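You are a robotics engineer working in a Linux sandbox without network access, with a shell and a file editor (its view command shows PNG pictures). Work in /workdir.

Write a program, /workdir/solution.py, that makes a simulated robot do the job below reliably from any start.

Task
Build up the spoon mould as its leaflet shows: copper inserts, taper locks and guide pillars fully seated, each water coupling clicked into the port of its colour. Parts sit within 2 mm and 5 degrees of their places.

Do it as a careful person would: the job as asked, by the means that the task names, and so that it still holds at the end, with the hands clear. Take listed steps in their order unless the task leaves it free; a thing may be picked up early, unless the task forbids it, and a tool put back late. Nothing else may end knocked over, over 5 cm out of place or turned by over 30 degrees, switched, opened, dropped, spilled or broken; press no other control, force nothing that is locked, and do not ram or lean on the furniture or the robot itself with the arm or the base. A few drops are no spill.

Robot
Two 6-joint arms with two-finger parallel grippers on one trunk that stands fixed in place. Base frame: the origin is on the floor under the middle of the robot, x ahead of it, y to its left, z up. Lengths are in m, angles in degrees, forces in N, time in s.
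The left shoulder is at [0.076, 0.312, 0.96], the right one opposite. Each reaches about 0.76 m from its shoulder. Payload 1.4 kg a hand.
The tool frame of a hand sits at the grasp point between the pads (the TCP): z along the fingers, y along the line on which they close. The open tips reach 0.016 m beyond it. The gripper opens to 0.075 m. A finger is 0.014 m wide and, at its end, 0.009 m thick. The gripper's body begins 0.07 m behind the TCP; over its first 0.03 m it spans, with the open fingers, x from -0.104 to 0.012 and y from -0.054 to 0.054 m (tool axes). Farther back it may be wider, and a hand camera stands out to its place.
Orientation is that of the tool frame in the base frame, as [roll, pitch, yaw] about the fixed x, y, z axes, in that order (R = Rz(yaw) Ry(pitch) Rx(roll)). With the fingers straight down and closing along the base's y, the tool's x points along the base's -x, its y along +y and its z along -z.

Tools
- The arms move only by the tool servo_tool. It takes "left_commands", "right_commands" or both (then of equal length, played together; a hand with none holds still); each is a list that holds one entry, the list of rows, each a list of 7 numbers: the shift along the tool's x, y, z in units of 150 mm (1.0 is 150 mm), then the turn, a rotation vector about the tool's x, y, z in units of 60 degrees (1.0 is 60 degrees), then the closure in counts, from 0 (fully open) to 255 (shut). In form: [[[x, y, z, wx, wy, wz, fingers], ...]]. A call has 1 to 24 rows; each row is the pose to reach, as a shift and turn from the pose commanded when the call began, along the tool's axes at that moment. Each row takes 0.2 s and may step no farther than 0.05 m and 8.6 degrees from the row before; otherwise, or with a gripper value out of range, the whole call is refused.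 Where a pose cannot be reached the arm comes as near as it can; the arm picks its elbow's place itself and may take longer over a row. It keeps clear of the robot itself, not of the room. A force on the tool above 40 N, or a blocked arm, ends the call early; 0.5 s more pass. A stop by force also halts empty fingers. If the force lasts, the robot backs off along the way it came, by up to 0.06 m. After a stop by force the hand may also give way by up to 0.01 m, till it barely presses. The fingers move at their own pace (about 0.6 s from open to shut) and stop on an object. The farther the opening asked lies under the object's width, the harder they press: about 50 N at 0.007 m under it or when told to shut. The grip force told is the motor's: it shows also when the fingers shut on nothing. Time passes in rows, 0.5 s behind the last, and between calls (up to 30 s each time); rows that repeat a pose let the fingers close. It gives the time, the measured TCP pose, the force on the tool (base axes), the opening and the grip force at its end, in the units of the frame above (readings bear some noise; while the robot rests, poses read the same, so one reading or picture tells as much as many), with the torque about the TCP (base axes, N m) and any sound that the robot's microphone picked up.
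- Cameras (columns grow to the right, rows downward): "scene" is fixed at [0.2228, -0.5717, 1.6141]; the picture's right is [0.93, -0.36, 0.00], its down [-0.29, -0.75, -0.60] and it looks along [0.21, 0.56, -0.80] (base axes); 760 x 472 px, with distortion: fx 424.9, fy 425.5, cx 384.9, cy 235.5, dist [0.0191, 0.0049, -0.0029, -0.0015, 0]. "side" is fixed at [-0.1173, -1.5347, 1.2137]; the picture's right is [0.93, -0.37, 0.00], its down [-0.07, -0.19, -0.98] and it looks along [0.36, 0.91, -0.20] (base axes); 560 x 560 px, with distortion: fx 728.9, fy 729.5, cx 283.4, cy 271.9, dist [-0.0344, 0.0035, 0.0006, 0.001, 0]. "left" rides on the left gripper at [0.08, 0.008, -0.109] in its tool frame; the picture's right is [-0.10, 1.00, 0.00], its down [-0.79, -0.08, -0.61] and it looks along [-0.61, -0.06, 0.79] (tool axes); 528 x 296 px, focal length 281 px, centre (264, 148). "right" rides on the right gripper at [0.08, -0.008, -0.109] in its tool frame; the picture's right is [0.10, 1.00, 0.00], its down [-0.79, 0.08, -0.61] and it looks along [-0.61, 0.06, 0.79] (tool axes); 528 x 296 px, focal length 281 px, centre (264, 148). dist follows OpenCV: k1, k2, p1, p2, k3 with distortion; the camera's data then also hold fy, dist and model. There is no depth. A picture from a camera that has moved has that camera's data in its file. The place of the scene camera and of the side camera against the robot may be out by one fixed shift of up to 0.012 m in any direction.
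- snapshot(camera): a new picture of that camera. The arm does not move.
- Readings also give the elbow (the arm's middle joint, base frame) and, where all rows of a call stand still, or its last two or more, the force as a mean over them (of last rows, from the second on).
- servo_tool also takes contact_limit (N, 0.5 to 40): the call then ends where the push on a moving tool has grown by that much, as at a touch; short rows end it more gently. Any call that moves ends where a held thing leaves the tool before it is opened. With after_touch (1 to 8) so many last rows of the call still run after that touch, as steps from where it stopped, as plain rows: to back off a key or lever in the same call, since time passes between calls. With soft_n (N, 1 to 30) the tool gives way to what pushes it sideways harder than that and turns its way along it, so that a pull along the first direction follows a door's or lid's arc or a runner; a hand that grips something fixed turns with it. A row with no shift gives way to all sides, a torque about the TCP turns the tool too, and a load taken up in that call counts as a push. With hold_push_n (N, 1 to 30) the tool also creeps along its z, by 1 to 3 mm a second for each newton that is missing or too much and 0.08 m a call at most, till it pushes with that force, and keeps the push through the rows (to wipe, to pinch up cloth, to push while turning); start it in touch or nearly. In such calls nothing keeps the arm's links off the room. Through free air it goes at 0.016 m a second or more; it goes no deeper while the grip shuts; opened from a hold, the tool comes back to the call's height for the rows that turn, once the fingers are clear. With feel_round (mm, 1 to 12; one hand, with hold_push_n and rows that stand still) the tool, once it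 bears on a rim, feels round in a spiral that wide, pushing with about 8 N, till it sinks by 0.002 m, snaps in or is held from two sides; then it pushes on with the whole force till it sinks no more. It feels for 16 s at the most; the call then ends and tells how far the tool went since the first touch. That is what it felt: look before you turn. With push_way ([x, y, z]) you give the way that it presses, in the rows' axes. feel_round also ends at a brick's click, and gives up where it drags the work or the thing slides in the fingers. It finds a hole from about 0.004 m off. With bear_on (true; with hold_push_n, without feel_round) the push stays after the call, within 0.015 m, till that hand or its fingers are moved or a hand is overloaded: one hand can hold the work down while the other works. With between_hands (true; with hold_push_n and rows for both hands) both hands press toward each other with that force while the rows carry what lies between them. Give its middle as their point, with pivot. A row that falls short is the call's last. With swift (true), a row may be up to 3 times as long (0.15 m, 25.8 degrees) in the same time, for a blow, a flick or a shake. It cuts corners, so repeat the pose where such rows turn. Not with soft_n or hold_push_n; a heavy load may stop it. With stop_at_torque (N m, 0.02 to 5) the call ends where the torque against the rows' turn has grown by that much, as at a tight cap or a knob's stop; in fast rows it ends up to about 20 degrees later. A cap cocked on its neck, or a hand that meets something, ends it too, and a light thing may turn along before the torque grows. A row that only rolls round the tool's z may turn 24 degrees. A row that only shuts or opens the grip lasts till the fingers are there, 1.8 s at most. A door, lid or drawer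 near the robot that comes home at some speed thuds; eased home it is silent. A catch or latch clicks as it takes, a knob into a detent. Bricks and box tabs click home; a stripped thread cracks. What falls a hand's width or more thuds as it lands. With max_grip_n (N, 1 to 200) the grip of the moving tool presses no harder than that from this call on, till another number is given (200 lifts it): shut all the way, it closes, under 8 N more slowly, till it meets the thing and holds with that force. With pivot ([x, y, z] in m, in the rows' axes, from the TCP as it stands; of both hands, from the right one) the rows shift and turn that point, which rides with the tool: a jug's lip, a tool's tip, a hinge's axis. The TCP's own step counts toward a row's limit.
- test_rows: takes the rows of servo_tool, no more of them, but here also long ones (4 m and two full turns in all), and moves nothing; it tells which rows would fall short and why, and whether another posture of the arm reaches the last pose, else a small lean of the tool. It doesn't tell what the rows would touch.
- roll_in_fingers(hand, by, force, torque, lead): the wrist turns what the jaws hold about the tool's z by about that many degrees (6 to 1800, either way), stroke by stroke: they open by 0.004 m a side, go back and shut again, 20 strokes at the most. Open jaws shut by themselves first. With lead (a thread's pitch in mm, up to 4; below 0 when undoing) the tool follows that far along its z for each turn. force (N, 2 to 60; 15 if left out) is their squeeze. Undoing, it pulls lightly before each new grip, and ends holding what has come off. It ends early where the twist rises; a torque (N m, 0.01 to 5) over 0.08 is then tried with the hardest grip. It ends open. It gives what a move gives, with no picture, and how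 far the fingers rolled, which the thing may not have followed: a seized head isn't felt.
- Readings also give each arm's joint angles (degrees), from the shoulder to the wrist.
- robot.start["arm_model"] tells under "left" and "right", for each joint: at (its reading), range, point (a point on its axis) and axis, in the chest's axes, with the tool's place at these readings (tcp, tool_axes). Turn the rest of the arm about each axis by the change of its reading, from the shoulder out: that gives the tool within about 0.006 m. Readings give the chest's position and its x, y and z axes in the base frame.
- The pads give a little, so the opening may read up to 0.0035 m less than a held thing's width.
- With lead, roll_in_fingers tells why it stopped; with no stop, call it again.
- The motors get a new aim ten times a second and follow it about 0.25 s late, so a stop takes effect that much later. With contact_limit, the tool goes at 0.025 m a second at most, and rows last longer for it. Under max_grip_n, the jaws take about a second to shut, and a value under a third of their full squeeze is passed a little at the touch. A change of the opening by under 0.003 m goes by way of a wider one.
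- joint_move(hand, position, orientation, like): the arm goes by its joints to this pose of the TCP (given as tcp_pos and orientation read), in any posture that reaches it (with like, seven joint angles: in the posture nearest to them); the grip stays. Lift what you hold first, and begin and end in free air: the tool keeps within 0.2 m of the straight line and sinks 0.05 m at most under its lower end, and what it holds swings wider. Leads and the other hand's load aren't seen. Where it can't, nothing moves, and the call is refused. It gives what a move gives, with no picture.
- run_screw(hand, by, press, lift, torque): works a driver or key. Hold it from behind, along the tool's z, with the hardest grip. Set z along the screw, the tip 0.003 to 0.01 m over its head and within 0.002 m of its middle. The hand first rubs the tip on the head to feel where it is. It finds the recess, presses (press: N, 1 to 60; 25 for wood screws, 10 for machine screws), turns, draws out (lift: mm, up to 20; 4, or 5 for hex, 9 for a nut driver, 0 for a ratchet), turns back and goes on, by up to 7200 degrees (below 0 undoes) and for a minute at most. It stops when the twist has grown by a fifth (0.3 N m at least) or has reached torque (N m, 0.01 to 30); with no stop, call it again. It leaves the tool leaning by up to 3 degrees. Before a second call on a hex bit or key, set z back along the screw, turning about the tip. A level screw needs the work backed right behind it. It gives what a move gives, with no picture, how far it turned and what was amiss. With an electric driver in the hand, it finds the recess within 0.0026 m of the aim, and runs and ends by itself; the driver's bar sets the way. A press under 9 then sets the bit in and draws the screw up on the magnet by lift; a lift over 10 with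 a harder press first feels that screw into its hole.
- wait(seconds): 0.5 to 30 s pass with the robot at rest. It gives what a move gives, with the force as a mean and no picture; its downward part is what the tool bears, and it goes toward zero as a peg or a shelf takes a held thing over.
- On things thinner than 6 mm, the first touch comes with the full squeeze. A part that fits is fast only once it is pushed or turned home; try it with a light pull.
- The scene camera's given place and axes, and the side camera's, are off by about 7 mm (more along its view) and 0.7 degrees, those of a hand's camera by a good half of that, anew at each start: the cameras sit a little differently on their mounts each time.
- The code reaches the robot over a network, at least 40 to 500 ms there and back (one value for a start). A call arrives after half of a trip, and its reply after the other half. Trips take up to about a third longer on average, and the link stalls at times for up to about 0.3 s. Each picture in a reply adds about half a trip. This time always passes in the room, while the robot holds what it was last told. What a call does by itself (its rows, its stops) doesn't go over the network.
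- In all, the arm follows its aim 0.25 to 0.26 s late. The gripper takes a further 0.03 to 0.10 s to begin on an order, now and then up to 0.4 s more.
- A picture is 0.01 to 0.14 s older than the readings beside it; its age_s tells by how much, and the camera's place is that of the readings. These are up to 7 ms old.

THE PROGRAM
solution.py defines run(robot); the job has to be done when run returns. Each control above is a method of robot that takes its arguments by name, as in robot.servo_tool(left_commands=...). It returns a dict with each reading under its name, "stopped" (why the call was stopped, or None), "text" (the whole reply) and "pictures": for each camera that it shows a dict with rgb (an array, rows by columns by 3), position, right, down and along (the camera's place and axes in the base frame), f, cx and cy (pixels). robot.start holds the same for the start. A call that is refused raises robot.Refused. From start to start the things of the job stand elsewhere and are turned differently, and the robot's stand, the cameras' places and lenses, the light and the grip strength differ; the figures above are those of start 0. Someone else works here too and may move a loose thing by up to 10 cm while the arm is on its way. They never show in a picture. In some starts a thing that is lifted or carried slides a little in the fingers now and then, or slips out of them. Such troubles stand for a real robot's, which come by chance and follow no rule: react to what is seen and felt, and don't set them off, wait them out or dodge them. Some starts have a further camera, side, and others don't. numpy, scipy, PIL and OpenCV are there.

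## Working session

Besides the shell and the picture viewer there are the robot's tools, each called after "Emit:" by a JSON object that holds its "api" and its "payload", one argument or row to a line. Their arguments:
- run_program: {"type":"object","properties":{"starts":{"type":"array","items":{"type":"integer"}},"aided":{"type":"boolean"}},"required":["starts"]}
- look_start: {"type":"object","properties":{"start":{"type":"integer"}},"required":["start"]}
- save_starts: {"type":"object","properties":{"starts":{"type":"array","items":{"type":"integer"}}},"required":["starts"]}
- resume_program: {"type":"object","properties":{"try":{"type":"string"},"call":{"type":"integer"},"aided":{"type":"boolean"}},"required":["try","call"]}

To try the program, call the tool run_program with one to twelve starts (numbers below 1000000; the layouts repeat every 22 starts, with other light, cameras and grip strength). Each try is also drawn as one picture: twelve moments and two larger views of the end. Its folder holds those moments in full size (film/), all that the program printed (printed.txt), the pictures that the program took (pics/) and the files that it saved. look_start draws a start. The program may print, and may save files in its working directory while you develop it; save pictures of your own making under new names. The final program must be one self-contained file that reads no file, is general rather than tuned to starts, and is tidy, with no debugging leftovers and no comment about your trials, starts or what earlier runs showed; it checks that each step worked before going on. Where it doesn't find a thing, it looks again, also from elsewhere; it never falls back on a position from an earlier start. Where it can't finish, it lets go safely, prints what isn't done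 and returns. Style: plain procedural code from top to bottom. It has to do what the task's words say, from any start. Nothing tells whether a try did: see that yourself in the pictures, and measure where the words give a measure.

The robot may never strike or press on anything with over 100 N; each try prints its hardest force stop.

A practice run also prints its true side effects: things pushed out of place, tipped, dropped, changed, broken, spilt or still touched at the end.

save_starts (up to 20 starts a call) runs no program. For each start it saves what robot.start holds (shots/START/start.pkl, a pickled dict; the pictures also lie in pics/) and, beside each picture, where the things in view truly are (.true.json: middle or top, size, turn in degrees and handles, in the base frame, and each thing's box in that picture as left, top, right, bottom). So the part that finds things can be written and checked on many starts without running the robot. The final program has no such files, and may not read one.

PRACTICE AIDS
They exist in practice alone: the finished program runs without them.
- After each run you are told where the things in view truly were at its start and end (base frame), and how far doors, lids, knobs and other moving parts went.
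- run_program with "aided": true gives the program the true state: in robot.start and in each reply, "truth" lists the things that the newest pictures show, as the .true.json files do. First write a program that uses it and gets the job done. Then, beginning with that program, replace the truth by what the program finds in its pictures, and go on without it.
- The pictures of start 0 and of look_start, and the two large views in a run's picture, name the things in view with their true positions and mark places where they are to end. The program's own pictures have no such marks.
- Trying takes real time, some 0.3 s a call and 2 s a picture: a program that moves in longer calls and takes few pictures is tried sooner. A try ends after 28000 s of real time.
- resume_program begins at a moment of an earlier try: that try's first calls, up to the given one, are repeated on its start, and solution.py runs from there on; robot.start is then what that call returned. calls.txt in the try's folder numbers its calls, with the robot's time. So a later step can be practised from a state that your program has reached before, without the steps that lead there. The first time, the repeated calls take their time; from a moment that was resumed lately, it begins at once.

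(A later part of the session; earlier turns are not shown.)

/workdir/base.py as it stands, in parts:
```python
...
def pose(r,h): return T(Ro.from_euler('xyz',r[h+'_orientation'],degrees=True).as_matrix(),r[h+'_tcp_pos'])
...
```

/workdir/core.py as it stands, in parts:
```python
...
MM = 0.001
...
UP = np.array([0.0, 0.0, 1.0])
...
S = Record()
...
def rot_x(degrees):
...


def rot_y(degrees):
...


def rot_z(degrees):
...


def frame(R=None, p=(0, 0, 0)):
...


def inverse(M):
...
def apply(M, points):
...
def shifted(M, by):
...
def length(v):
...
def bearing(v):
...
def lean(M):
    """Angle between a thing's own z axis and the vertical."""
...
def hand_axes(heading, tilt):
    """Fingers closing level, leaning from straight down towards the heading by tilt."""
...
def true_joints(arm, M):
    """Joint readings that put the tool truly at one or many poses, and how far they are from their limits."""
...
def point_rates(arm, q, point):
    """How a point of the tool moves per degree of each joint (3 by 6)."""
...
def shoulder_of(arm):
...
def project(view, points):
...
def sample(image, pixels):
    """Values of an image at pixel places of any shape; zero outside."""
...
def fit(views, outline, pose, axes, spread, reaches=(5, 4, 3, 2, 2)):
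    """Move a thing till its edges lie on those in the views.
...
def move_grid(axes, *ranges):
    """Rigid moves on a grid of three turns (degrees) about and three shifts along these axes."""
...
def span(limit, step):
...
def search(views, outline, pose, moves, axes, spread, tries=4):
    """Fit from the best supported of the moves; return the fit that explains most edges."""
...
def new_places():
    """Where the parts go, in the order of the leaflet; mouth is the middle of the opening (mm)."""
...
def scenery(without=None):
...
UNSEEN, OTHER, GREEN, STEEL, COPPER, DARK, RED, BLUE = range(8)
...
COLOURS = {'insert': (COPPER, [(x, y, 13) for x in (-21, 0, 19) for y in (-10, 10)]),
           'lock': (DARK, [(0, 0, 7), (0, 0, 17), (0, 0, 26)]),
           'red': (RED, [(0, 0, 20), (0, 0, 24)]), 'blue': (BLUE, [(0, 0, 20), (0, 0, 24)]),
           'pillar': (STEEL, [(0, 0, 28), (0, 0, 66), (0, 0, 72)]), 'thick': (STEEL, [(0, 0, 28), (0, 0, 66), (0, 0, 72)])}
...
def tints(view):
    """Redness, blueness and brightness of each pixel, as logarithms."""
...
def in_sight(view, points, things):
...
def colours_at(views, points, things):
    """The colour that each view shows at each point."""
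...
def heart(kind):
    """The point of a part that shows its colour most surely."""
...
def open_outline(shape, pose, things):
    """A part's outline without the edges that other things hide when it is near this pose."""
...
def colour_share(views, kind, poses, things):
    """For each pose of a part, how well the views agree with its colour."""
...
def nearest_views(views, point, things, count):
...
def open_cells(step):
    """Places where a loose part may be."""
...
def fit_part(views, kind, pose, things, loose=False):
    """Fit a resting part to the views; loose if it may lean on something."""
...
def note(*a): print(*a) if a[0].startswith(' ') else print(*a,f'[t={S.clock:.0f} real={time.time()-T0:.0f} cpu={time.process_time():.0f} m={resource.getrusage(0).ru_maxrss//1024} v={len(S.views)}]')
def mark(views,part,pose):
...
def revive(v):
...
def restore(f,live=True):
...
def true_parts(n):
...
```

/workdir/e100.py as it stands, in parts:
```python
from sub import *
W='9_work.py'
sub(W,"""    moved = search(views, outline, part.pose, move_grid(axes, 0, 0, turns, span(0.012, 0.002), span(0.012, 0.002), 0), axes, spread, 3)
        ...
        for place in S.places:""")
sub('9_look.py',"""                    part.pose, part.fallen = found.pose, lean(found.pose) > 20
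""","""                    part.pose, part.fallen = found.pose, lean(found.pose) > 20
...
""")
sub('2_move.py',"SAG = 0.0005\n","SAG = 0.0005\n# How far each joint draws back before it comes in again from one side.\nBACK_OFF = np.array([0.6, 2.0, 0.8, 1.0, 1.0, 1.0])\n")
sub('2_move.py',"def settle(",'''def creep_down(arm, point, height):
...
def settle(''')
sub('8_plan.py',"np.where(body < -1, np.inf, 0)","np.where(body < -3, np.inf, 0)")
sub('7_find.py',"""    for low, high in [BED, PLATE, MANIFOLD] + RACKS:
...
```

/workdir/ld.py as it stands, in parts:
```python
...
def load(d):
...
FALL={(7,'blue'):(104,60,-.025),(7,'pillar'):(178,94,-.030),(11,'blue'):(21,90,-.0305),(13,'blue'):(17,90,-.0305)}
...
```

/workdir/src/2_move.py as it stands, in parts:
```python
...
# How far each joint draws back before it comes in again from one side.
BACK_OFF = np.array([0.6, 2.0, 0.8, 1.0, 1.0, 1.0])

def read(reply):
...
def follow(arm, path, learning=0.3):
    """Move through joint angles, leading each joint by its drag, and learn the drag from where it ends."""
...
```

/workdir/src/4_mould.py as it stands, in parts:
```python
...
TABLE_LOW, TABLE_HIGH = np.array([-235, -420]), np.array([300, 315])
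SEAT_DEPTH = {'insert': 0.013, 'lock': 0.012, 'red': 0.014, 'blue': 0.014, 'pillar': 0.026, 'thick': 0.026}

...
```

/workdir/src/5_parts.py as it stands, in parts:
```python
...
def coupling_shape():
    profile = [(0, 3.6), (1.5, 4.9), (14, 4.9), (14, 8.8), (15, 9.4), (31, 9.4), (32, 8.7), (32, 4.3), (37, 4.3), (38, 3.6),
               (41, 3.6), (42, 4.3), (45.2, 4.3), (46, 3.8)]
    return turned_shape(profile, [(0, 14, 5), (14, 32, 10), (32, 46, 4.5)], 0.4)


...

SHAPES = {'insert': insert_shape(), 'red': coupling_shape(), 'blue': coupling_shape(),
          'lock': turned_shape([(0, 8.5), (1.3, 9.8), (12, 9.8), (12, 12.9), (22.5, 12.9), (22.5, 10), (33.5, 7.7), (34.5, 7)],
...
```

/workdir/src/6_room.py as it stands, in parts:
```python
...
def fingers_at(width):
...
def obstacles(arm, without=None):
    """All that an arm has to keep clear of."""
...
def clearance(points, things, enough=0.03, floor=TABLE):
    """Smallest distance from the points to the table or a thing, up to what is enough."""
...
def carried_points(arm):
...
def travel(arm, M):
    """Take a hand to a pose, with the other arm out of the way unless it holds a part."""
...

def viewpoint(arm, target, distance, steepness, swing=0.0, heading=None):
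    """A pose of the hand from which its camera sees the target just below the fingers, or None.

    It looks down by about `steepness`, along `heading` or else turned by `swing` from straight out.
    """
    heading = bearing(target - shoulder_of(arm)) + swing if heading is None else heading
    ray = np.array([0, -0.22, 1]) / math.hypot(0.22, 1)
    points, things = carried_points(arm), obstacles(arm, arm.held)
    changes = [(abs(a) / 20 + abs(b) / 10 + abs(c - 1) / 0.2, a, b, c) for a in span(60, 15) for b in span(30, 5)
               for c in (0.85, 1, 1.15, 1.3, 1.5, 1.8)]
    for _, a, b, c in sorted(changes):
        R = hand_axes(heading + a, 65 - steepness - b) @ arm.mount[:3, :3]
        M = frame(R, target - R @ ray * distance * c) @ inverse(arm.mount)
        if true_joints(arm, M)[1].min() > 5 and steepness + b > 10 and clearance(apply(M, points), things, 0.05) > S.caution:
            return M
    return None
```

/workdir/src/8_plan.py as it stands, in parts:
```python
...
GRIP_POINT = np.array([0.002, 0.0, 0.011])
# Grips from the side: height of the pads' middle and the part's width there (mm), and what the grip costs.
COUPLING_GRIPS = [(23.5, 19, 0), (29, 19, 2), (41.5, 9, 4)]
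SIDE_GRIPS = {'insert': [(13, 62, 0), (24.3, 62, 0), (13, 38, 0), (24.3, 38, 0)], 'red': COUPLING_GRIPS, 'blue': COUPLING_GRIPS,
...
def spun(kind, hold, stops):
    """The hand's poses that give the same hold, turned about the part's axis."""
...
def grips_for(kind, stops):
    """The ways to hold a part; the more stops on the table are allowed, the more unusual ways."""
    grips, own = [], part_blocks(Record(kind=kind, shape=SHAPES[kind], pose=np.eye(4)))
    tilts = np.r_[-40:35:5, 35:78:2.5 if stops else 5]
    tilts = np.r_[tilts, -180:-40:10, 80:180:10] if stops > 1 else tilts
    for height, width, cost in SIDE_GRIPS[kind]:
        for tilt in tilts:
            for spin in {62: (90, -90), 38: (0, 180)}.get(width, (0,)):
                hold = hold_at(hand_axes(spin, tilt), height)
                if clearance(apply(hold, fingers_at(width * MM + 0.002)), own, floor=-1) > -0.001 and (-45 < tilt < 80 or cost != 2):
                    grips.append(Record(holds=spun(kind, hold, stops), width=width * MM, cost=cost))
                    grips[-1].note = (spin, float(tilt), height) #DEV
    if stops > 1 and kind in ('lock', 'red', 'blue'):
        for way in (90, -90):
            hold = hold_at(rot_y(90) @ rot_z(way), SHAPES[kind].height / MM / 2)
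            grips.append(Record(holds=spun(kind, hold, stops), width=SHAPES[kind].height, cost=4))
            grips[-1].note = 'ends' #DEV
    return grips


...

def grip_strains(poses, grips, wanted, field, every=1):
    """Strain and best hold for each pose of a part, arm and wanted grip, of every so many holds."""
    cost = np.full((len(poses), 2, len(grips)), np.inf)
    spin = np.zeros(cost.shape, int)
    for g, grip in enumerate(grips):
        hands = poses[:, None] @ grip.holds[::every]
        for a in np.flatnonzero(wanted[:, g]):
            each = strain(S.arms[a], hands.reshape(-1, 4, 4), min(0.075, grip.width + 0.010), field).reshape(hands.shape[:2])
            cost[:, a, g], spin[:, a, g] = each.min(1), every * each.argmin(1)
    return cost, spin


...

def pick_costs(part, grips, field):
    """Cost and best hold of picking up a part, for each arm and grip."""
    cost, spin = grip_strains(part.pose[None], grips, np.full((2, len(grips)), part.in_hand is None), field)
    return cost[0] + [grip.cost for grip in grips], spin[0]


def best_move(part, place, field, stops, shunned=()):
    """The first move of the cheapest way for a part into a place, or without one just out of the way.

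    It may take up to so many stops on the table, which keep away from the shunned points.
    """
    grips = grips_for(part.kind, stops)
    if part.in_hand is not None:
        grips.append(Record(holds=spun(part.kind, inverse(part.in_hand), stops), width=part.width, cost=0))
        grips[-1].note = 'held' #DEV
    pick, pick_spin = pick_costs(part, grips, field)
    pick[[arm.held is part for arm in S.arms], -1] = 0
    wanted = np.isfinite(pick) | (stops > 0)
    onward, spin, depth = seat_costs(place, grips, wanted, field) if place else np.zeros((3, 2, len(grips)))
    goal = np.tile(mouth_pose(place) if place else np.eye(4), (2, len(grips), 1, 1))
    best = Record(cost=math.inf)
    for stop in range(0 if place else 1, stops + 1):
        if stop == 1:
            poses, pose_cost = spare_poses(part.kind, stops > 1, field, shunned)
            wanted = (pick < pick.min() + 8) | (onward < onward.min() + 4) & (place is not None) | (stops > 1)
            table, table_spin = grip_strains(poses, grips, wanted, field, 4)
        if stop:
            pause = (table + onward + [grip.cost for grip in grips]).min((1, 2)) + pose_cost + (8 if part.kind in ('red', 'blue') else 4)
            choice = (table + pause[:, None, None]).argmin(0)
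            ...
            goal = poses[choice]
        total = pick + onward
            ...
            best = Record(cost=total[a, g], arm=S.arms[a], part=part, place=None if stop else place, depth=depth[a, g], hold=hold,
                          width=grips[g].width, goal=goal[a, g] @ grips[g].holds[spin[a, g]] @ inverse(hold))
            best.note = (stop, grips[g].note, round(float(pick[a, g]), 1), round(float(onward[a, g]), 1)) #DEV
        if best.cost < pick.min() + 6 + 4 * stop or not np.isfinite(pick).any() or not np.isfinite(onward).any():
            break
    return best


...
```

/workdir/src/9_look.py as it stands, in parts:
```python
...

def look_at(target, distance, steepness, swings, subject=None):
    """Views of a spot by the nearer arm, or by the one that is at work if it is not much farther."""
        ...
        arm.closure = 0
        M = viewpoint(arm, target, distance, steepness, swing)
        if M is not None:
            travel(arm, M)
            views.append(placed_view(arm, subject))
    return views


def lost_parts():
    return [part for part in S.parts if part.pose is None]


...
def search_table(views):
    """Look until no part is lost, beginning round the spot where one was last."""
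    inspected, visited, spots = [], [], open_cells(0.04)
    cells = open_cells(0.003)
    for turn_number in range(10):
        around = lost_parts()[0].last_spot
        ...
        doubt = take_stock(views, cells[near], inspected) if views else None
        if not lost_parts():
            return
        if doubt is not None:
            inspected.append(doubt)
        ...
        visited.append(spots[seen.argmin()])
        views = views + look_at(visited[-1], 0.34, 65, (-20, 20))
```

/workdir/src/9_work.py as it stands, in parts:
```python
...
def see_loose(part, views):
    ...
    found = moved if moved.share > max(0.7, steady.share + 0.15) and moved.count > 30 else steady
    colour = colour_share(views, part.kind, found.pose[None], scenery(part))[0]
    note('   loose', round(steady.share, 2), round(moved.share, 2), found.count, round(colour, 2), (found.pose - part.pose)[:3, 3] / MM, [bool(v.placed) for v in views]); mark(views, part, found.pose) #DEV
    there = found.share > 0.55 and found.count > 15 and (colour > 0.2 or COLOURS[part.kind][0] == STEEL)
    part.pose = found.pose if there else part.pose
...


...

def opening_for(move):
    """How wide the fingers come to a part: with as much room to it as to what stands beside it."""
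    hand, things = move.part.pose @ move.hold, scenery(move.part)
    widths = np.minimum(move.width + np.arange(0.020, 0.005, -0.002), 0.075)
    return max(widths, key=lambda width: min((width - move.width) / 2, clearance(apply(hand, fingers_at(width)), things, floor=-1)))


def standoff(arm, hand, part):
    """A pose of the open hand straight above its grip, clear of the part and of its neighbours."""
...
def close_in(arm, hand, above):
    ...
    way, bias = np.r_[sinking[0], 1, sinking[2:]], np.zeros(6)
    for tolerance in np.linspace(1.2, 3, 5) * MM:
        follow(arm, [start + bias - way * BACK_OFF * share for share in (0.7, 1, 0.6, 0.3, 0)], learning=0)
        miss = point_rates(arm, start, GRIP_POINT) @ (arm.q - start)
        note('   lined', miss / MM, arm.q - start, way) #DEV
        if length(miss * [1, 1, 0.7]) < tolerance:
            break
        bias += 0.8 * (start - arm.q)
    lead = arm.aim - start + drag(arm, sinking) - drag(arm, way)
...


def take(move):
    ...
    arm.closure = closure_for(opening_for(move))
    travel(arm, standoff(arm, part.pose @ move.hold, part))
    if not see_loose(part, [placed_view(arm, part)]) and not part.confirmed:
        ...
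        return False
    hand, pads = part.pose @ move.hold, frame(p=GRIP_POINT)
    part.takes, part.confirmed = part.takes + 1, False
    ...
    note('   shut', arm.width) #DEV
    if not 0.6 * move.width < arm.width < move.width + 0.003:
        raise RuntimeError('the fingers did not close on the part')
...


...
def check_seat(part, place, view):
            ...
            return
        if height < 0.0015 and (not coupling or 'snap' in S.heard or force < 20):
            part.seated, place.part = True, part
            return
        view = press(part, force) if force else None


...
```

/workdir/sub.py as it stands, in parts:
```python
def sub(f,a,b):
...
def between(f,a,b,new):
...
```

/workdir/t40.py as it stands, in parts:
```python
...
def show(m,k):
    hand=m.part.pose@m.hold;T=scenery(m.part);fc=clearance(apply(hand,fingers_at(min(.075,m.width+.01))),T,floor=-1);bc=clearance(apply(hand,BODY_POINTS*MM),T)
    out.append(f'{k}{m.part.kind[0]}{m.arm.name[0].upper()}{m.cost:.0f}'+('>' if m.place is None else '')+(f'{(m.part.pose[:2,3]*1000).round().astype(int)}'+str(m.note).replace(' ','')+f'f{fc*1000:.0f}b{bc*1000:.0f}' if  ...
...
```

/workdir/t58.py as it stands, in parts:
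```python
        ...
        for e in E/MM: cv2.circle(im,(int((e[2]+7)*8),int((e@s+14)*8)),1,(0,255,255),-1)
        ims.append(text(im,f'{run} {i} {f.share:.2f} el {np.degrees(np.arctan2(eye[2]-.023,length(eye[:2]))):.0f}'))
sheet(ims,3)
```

```bash
cd /workdir && cat > t60.py <<'EOF'
from ld import *
FL=frame(rot_x(180),UP*.046)
def waists(view,pose,things):
    eye=apply(inverse(pose),view.pose[:3,3])-UP*.023
    side=rot_z(bearing(eye)+90)[:,0];t=tints(view);brass=np.clip(t[...,0]-t[...,1]-(view.arm.table[0]-view.arm.table[1]),0,2)
    out=[]
    for way in(-1,1):
        z=np.array([11.5,12.5,13,15.5,16.5,17.5,20,20.5,21]);res=[]
        for s in(1,-1):
            pts=apply(pose,((23+way*z)[:,None,None]*UP+s*np.arange(2.5,6.6,.25)[:,None]*side)*MM)
            if in_sight(view,pts[:,4:12].reshape(-1,3),things).all():
                b=sample(brass,project(view,pts));lv=np.median(b[:,:4])-np.median(b[:,-2:]);a=b.sum(1).reshape(3,3).mean(1)*.25/max(lv,.3)
                res.append((a[0]+a[2])/2-a[1])
        out.append(np.round(res,2))
    return out,np.degrees(np.arctan2(eye[2],length(eye[:2]))),length(eye)
def rep(tag,v,pose,th):
    w,el,d=waists(v,pose,th)
    if abs(el)<50 and d<.3: print(tag,f'el {el:.0f} d {d:.2f} stem',w[0],'nipple',w[1])
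for run,idx in [('025:123',[(55,'blue',0),(60,'blue',0),(61,'blue',0),(54,'blue',0),(52,'blue',0)]),('025:117',[(66,'red',0),(61,'red',1),(59,'red',1),(60,'red',1),(53,'red',1),(58,'red',1),(67,'red',0)]),('025:121',[(47,'blue',0),(48,'blue',0)])]:
    core.restore('runs/'+run.replace(':','_start')+'/S.pkl',False)
    for i,k,fl in idx:
        v=S.views[i];revive(v)
        for p,(a,b,c) in zip(S.parts,pickle.loads(v.state)): p.pose,p.seated,p.in_hand=a,b,c
        p=[p for p in S.parts if p.kind==k][0];p.pose=p.pose@FL if fl else p.pose;mid=apply(p.pose,UP*.023);ax=frame(p=mid);o=open_outline(p.shape,p.pose,scenery(p))
        f=search([v],o,p.pose,move_grid(ax,0,0,0,span(.006,.002),span(.006,.002),span(.002,.002)),ax,[2,2,2,.0015,.0015,.0015],3)
        rep(f'{run} {i}',v,f.pose,scenery(p))
for run,n,rng in [('025:117',7,range(19)),('025:121',11,range(18)),('025:123',13,range(18)),('025:115',5,range(19)),('025:120',10,range(19)),('025:124',14,range(19)),('018:117',7,range(19))]:
    load(run);V=[S.views[i] for i in rng]
    if n==11: S.base=inverse(frame(None,[.525,0,.78]))
    T=true_parts(n);S.parts=T;S.places=new_places()
    for p in T:
        if p.tilt:
            c=apply(p.pose,[0,0,.011 if p.kind=='blue' else .01]);b=FALL[n,p.kind]
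            R=rot_z(b[0])@rot_y(b[1]);p.pose=frame(R,np.r_[c[:2],b[2]]-R[:,2]*p.shape.height/2)
    for p in T:
        if p.kind in('red','blue'):
            th=scenery(p);f=fit_part(V,p.kind,p.pose,th,True)
            for v in nearest_views(V,apply(f.pose,heart('red')),th,5):
                g=fit([v],open_outline(p.shape,f.pose,th),f.pose,f.pose,[.3,.3,.3,.001,.001,.001],(2,2))
                rep(f'{run} {p.kind} {p.fallen}',v,g.pose,th)
EOF
python t60.py
```

```text
025:123 55 el -2 d 0.18 stem [0.04 0.02] nipple [0.48 0.81]
025:123 60 el -0 d 0.18 stem [0.01 0.01] nipple [0.74 0.86]
025:123 61 el 1 d 0.15 stem [-0.38 -0.5 ] nipple [0.75 0.83]
025:117 66 el -4 d 0.17 stem [-0.09  0.2 ] nipple [1.11 0.73]
025:117 61 el 3 d 0.17 stem [-0.05  1.71] nipple [0.56 0.71]
025:117 59 el 3 d 0.15 stem [] nipple [0.65]
025:117 60 el 3 d 0.18 stem [-2.56  0.15] nipple [1.03 0.63]
025:117 53 el 4 d 0.16 stem [-0.79] nipple [0.9]
025:117 58 el 3 d 0.16 stem [-1.84] nipple [0.85]
025:117 67 el -4 d 0.14 stem [ 0.31 -0.  ] nipple []
025:121 47 el -37 d 0.16 stem [-0.26  0.27] nipple [6.08 3.48]
025:121 48 el -37 d 0.16 stem [-0.15  0.27] nipple [6.61 3.43]
025:117 blue True el 22 d 0.23 stem [-1.42 -1.91] nipple [0.73 0.59]
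025:117 blue True el 42 d 0.29 stem [0.07 4.97] nipple [0.46 0.43]
025:117 red False el 37 d 0.27 stem [1.46 1.1 ] nipple [1.56 1.46]
025:117 red False el 39 d 0.27 stem [1.24] nipple [1.45]
025:117 red False el 38 d 0.28 stem [2.17 0.88] nipple [2.14 1.66]
025:121 blue True el -16 d 0.23 stem [-0.35 -0.21] nipple [-0.54 -0.15]
025:121 blue True el -19 d 0.23 stem [-0.25 -0.17] nipple [-0.5  0.1]
025:121 blue True el -42 d 0.26 stem [-0.68 -0.38] nipple [2.18 3.28]
025:123 blue True el -33 d 0.24 stem [-0.35 -0.32] nipple [-0.04  0.18]
025:123 blue True el -49 d 0.26 stem [-0.46 -0.32] nipple [0.1 0.5]
025:115 blue False el 33 d 0.30 stem [1.14 2.05] nipple []
025:120 red False el 29 d 0.27 stem [] nipple [1.02]
025:124 blue False el 42 d 0.22 stem [1.71 4.11] nipple [0.93]
018:117 blue True el 22 d 0.23 stem [-1.49 -1.97] nipple [0.77 0.64]
018:117 blue True el 42 d 0.29 stem [0.21 3.96] nipple [0.41 0.21]
018:117 red False el 37 d 0.27 stem [1.33 1.43] nipple [1.58 1.24]
018:117 red False el 39 d 0.27 stem [1.07] nipple [1.2]
018:117 red False el 37 d 0.28 stem [2.37 1.54] nipple [1.73 1.73]
```

```bash
cd /workdir && cat > e101.py <<'EOF'
from sub import *
W='9_work.py'
sub('5_parts.py',"""    profile = [(0, 3.6), (1.5, 4.9), (14, 4.9), (14, 8.8), (15, 9.4), (31, 9.4), (32, 8.7), (32, 4.3), (37, 4.3), (38, 3.6),
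               (41, 3.6), (42, 4.3), (45.2, 4.3), (46, 3.8)]
""","""    profile = [(0, 3.6), (1.5, 4.8), (14, 4.8), (14, 8.8), (15, 9.4), (31, 9.4), (32, 8.7), (32, 4.7), (37, 4.7), (38, 3.9),
               (41, 3.9), (42, 4.4), (45.2, 4.4), (46, 3.8)]
""")
sub(W,"""    colour = colour_share(views, part.kind, found.pose[None], scenery(part))[0]
""","""    shown = colours_at(views, apply(found.pose, part.shape.points * [0.7, 0.7, 1]), scenery(part))
    colour = (shown == COLOURS[part.kind][0]).sum() / max((shown != UNSEEN).sum(), 1)
""")
sub(W,"(colour > 0.2 or COLOURS","(colour > 0.1 or COLOURS")
between('6_room.py',"def viewpoint(",None,'''def viewpoint(arm, target, distance, steepness, swing=0.0, heading=None, across=(0, 0, 0)):
    """A pose of the hand from which its camera sees the target just below the fingers, or None.

    It looks down by about `steepness`, along `heading` or else turned by `swing` from straight out,
    and squarely to the direction `across`.
    """
    heading = bearing(target - shoulder_of(arm)) + swing if heading is None else heading
    ray = np.array([0, -0.22, 1]) / math.hypot(0.22, 1)
    points, things, choices = carried_points(arm), obstacles(arm, arm.held), []
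    for a in span(60, 15):
        for b in span(30, 5):
            R = hand_axes(heading + a, 65 - steepness - b) @ arm.mount[:3, :3]
            cost = abs(a) / 20 + abs(b) / 10 + 25 * abs(R @ ray @ across) + (math.inf if steepness + b <= 10 else 0)
            choices += [(cost + abs(c - 1) / 0.2, frame(R, target - R @ ray * distance * c)) for c in (0.85, 1, 1.15, 1.3, 1.5, 1.8)]
    for cost, camera in sorted(choices, key=lambda choice: choice[0]):
        M = camera @ inverse(arm.mount)
        if cost < math.inf and true_joints(arm, M)[1].min() > 5 and clearance(apply(M, points), things, 0.05) > S.caution:
            return M
    return None


''')
sub('9_look.py',"def look_at(target, distance, steepness, swings, subject=None):","def look_at(target, distance, steepness, swings, subject=None, across=(0, 0, 0)):")
sub('9_look.py',"M = viewpoint(arm, target, distance, steepness, swing)\n        if M is not None:\n            travel(arm, M)\n            views.append(placed","M = viewpoint(arm, target, distance, steepness, swing, across=across)\n        if M is not None:\n            travel(arm, M)\n            views.append(placed")
sub('9_look.py',"def lost_parts():",'''def groove_depths(view, pose, things, way):
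    """How far the brass narrows in the middle of one end of a coupling, for each flank in view (mm)."""
    side = rot_z(bearing(apply(inverse(pose), view.pose[:3, 3])) + 90)[:, 0]
    brass = np.maximum(view.arm.table[1] - tints(view)[..., 1], 0)
    heights = 23 + way * np.array([11.5, 12.3, 13, 15.5, 16.5, 17.5, 19.7, 20.3, 21])
    depths = []
    for flank in (side, -side):
        points = apply(pose, (heights[:, None, None] * UP + np.arange(6.5, 1.9, -0.25)[:, None] * flank) * MM)
        if in_sight(view, points[:, 4:12].reshape(-1, 3), things).all():
            inward = np.maximum.accumulate(sample(brass, project(view, points)), 1)
            radii = 0.25 * np.clip(inward / max(np.median(inward[:, -1]), 0.2), 0, 1).sum(1).reshape(3, 3).mean(1)
            depths.append((radii[0] + radii[2]) / 2 - radii[1])
    return depths


def check_ends(part):
    """Look at a coupling from the side, and turn its pose round if the groove is at the other end."""
    evidence, things = 0.0, scenery(part)
    for swing in (-25, 25, 70):
        middle = frame(p=apply(part.pose, UP * part.shape.height / 2))
        for view in look_at(middle[:3, 3], 0.17, 15 + 0.6 * min(lean(part.pose), 180 - lean(part.pose)), [swing], part, part.pose[:3, 2]):
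            moves = move_grid(view.pose, span(1.5, 0.75), span(1.5, 0.75), 0, 0, 0, 0)
            found = search([view], open_outline(part.shape, part.pose, things), part.pose, moves, middle, [2, 2, 2, 0.002, 0.002, 0.002], 2)
            for way in (1, -1) if found.share > 0.5 else ():
                evidence += way * np.clip(np.array(groove_depths(view, found.pose, things, way)) - 0.3, -0.4, 0.4).sum()
            eye = apply(inverse(found.pose), view.pose[:3, 3]) - UP * 0.023; mark([view], part, found.pose) #DEV
            note(f'   ends v{len(S.views) - 1} share {found.share:.2f} d {length(eye):.2f} el {bearing([length(eye[:2]), eye[2]]):.0f}', [np.round(groove_depths(view, found.pose, things, way), 2).tolist() for way in (1, -1)], round(evidence, 2)) #DEV
        if abs(evidence) > 0.8:
            break
    if evidence < 0:
        part.pose = part.pose @ frame(rot_x(180), UP * part.shape.height)
        part.fallen = True


def lost_parts():''')
sub('9_look.py',"""    inspected, visited, spots = [], [], open_cells(0.04)
    cells = open_cells(0.003)
""","""    inspected, visited, spots = [], [], open_cells(0.04)
    cells, sought = open_cells(0.003), lost_parts()
""")
sub('9_look.py',"""        if not lost_parts():
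            return
""","""        if not lost_parts():
            break
""")
sub('9_look.py',"""        views = views + look_at(visited[-1], 0.34, 65, (-20, 20))
""","""        views = views + look_at(visited[-1], 0.34, 65, (-20, 20))
    for part in sought:
        if part.pose is not None and part.fallen and part.kind in COUPLINGS:
            check_ends(part)
""")
sub('5_parts.py',"SHAPES = {","COUPLINGS = ('red', 'blue')\nSHAPES = {")
import re
for f in ('4_mould.py','8_plan.py','9_work.py'):
    s=open('src/'+f).read();s=s.replace("in ('red', 'blue')","in COUPLINGS");open('src/'+f,'w').write(s)
sub('5_parts.py',"COUPLINGS = ('red', 'blue')\n","")
sub('4_mould.py',"SEAT_DEPTH = {","COUPLINGS = ('red', 'blue')\nSEAT_DEPTH = {")
sub(W,"""        if height < 0.0015 and (not coupling or 'snap' in S.heard or force < 20):
            part.seated, place.part = True, part
            return
""","""        silent = coupling and 'snap' not in S.heard
        if silent and force == 10:
            check_ends(part)
        if part.fallen:
            return
        if height < 0.0015 and not (silent and force):
            part.seated, place.part = True, part
            return
""")
# grips
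P='8_plan.py'
sub(P,"(41.5, 9, 4)]","(41.5, 9.5, 4), (43.5, 9.5, 5)]")
sub(P,"""                if clearance(apply(hold, fingers_at(width * MM + 0.002)), own, floor=-1) > -0.001 and (-45 < tilt < 80 or cost != 2):
                    grips.append(Record(holds=spun(kind, hold, stops), width=width * MM, cost=cost))
""","""                gap = clearance(apply(hold, fingers_at(width * MM + 0.008)), own, floor=-1) / MM
                if gap > -0.5 and (-45 < tilt < 80 or cost != 2):
                    grips.append(Record(holds=spun(kind, hold, stops), width=width * MM, cost=cost + max(0, 3 - gap) ** 2 / 2))
""")
sub(P,"def grip_strains(poses, grips, wanted, field, every=1):",'''def skewed(hands, angle):
    """Poses of the hand turned about the upright through the middle of its pads."""
    turned = frame(rot_z(angle)) @ hands
    return shifted(turned, (hands - turned)[..., :3, :] @ np.r_[GRIP_POINT, 1])


def grip_strains(poses, grips, wanted, field, every=1, skew=0):''')
sub(P,"hands = poses[:, None] @ grip.holds[::every]","hands = skewed(poses[:, None] @ grip.holds[::every], skew)")
sub(P,"min(0.075, grip.width + 0.010), field)","min(0.075, grip.width + 0.010 + abs(skew) / 6000), field)")
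between(P,"def pick_costs(","def best_move(",'''def pick_costs(part, grips, field, skews=(0,)):
    """Cost, best hold and best skew of picking up a part, for each arm and grip."""
    wanted = np.full((2, len(grips)), part.in_hand is None)
    cost, spin = np.array([grip_strains(part.pose[None], grips, wanted, field, skew=skew) for skew in skews])[:, :, 0].swapaxes(0, 1)
    cost += (np.array(skews)[:, None, None] / 8) ** 2 + [grip.cost for grip in grips]
    best = cost.argmin(0)
    return cost.min(0), np.take_along_axis(spin, best[None], 0)[0].astype(int), np.array(skews)[best]


''')
sub(P,"""    pick, pick_spin = pick_costs(part, grips, field)
    pick[[arm.held is part for arm in S.arms], -1] = 0
""","""    pick, pick_spin, skew = pick_costs(part, grips, field)
    pick[[arm.held is part for arm in S.arms], -1] = 0
""")
sub(P,"""        if stop == 1:
""","""        if stop == 1:
            if part.in_hand is None and (part.fallen or part.kind == 'insert') and pick.min() > 4:
                pick, pick_spin, skew = pick_costs(part, grips, field, (0, 12, -12, 24, -24))
""")
sub(P,"""        if best.cost < pick.min() + 6 + 4 * stop or not np.isfinite(pick).any() or not np.isfinite(onward).any():
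""","""        if best.cost < pick.min() + 6 + 4 * stop < math.inf or stop and not np.isfinite(pick).any() or not np.isfinite(onward).any():
""")
sub(P,"                          width=grips[g].width, goal","                          skew=skew[a, g], width=grips[g].width, goal")
sub(P,"best.note = (stop, grips[g].note,","best.note = (stop, grips[g].note, int(skew[a, g]),")
sub(W,"""    hand, things = move.part.pose @ move.hold, scenery(move.part)
    widths = np.minimum(move.width + np.arange(0.020, 0.005, -0.002), 0.075)
    return max(widths, key=lambda width: min((width - move.width) / 2, clearance(apply(hand, fingers_at(width)), things, floor=-1)))
""","""    hand, things, least = grip_pose(move), scenery(move.part), move.width + abs(move.skew) / 4000
    widths = np.minimum(least + np.arange(0.020, 0.005, -0.002), 0.075)
    return max(widths, key=lambda width: min((width - least) / 2, clearance(apply(hand, fingers_at(width)), things, floor=-1)))
""")
sub(W,"def opening_for(","def grip_pose(move):\n    return skewed(move.part.pose @ move.hold, move.skew)\n\n\ndef opening_for(")
sub(W,"standoff(arm, part.pose @ move.hold, part))","standoff(arm, grip_pose(move), part))")
sub(W,"hand, pads = part.pose @ move.hold, frame","hand, pads = grip_pose(move), frame")
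sub(W,"arm.width < move.width + 0.003:","arm.width < move.width + 0.003 + abs(move.skew) / 4000:")
sub(W,"""    for tolerance in np.linspace(1.2, 3, 5) * MM:
        follow(arm, [start + bias - way * BACK_OFF * share for share in (0.7, 1, 0.6, 0.3, 0)], learning=0)
        miss = point_rates(arm, start, GRIP_POINT) @ (arm.q - start)
""","""    back, rates = BACK_OFF + np.abs(path[0] - start) * 0.8, point_rates(arm, start, GRIP_POINT)
    for tolerance in np.linspace(1.2, 3, 5) * MM:
        follow(arm, [start + bias - way * back * share for share in (0.7, 1, 0.6, 0.3, 0)], learning=0)
        miss = rates @ (arm.q - start)
""")
sub(W,"bias += 0.8 * (start - arm.q)","bias -= 0.8 * np.linalg.pinv(rates) @ miss")
sub('2_move.py',"BACK_OFF = np.array([0.6, 2.0, 0.8, 1.0, 1.0, 1.0])","BACK_OFF = np.array([0.6, 1.2, 0.8, 1.0, 1.0, 1.0])")
EOF
python e101.py && ./mk.sh && python chk.py; sed -i 's/hand=m.part.pose@m.hold/hand=grip_pose(m)/' t40.py; python t40.py "[5,7,10,11,13,14,15,16,18]"
```

```text
unused local eye finger_outline
unused local k true_parts
unused local None run
unused {'true_parts', 'sys', 'restore'}
5 14s (5s) iL0 iL1 iL1 iL8[115 -10](0,(90,35.0,24.3),0,5.9,1.6)f1b17 lL1 lL1 rL2 bL2 pL1 pR0 pR2 tR0
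7 13s (5s) iL1 iR1 iL0 iR0 lL1 lL1 rL2 bL6[ 28 178](0,(0,-35.0,23.5),0,1.4,4.5)f4b30 pL0 pR3 pL5 tR1
10 15s EARLY:bL16>[114  -3](1,(0,47.5,41.5),0,6.2,10.0)f8b14 (5s) iL1 iL2 iL1 iR5> iR1 lL1 lL1 rL2 bL3 pL1 pR1 pR1 tR1
11 36s (6s) iL1 iR1 iL0 iR0 lL1 lL1 rL2 bL24>[ 10 177](1,'ends',-12,12.3,11.5)f3b21 bL4 pL0 pR0 pR1 tR0
13 28s (7s) iL1 iR1 iL1 iL0 lL1 lL9[116 -13](0,(0,40.0,31),0,8.7,0.5)f6b11 rL2 bL13>[103 161](1,(0,120.0,23.5),0,1.8,11.5)f18b22 bL4 pL0 pR0 pR1 tR0
14 23s (5s) iL6> iL2 iR4[-112 -160](0,(90,50.0,24.3),0,1.8,2.0)f3b26 iL3 iL2 lL8 lL6 rL3 bL2 pL1 pR1 pR1 tR13[ 180 -292](0,(0,72.5,70),0,11.5,1.3)f14b8
15 18s (6s) iR0 iR0 iR1 iL2 lL2 lR43[148 272](0,(0,65.0,34),0,42.2,1.1)f6b-2 rR3 bR6 pR0 pR0 pR0 tR0
16 18s (5s) iL0 iL1 iL0 iR4> iL0 lL1 lL1 rL5 bL3 pL1 pR1 pR10[ 138 -336](0,(0,42.5,70),0,9.1,0.7)f2b19 tR0
18 15s (5s) iL1 iL2 iL0 iL0 lL1 lL9[215 252](0,(0,57.5,23),0,8.0,0.9)f10b9 rL2 bL2 pL4 pR1 pR1 tR0
```

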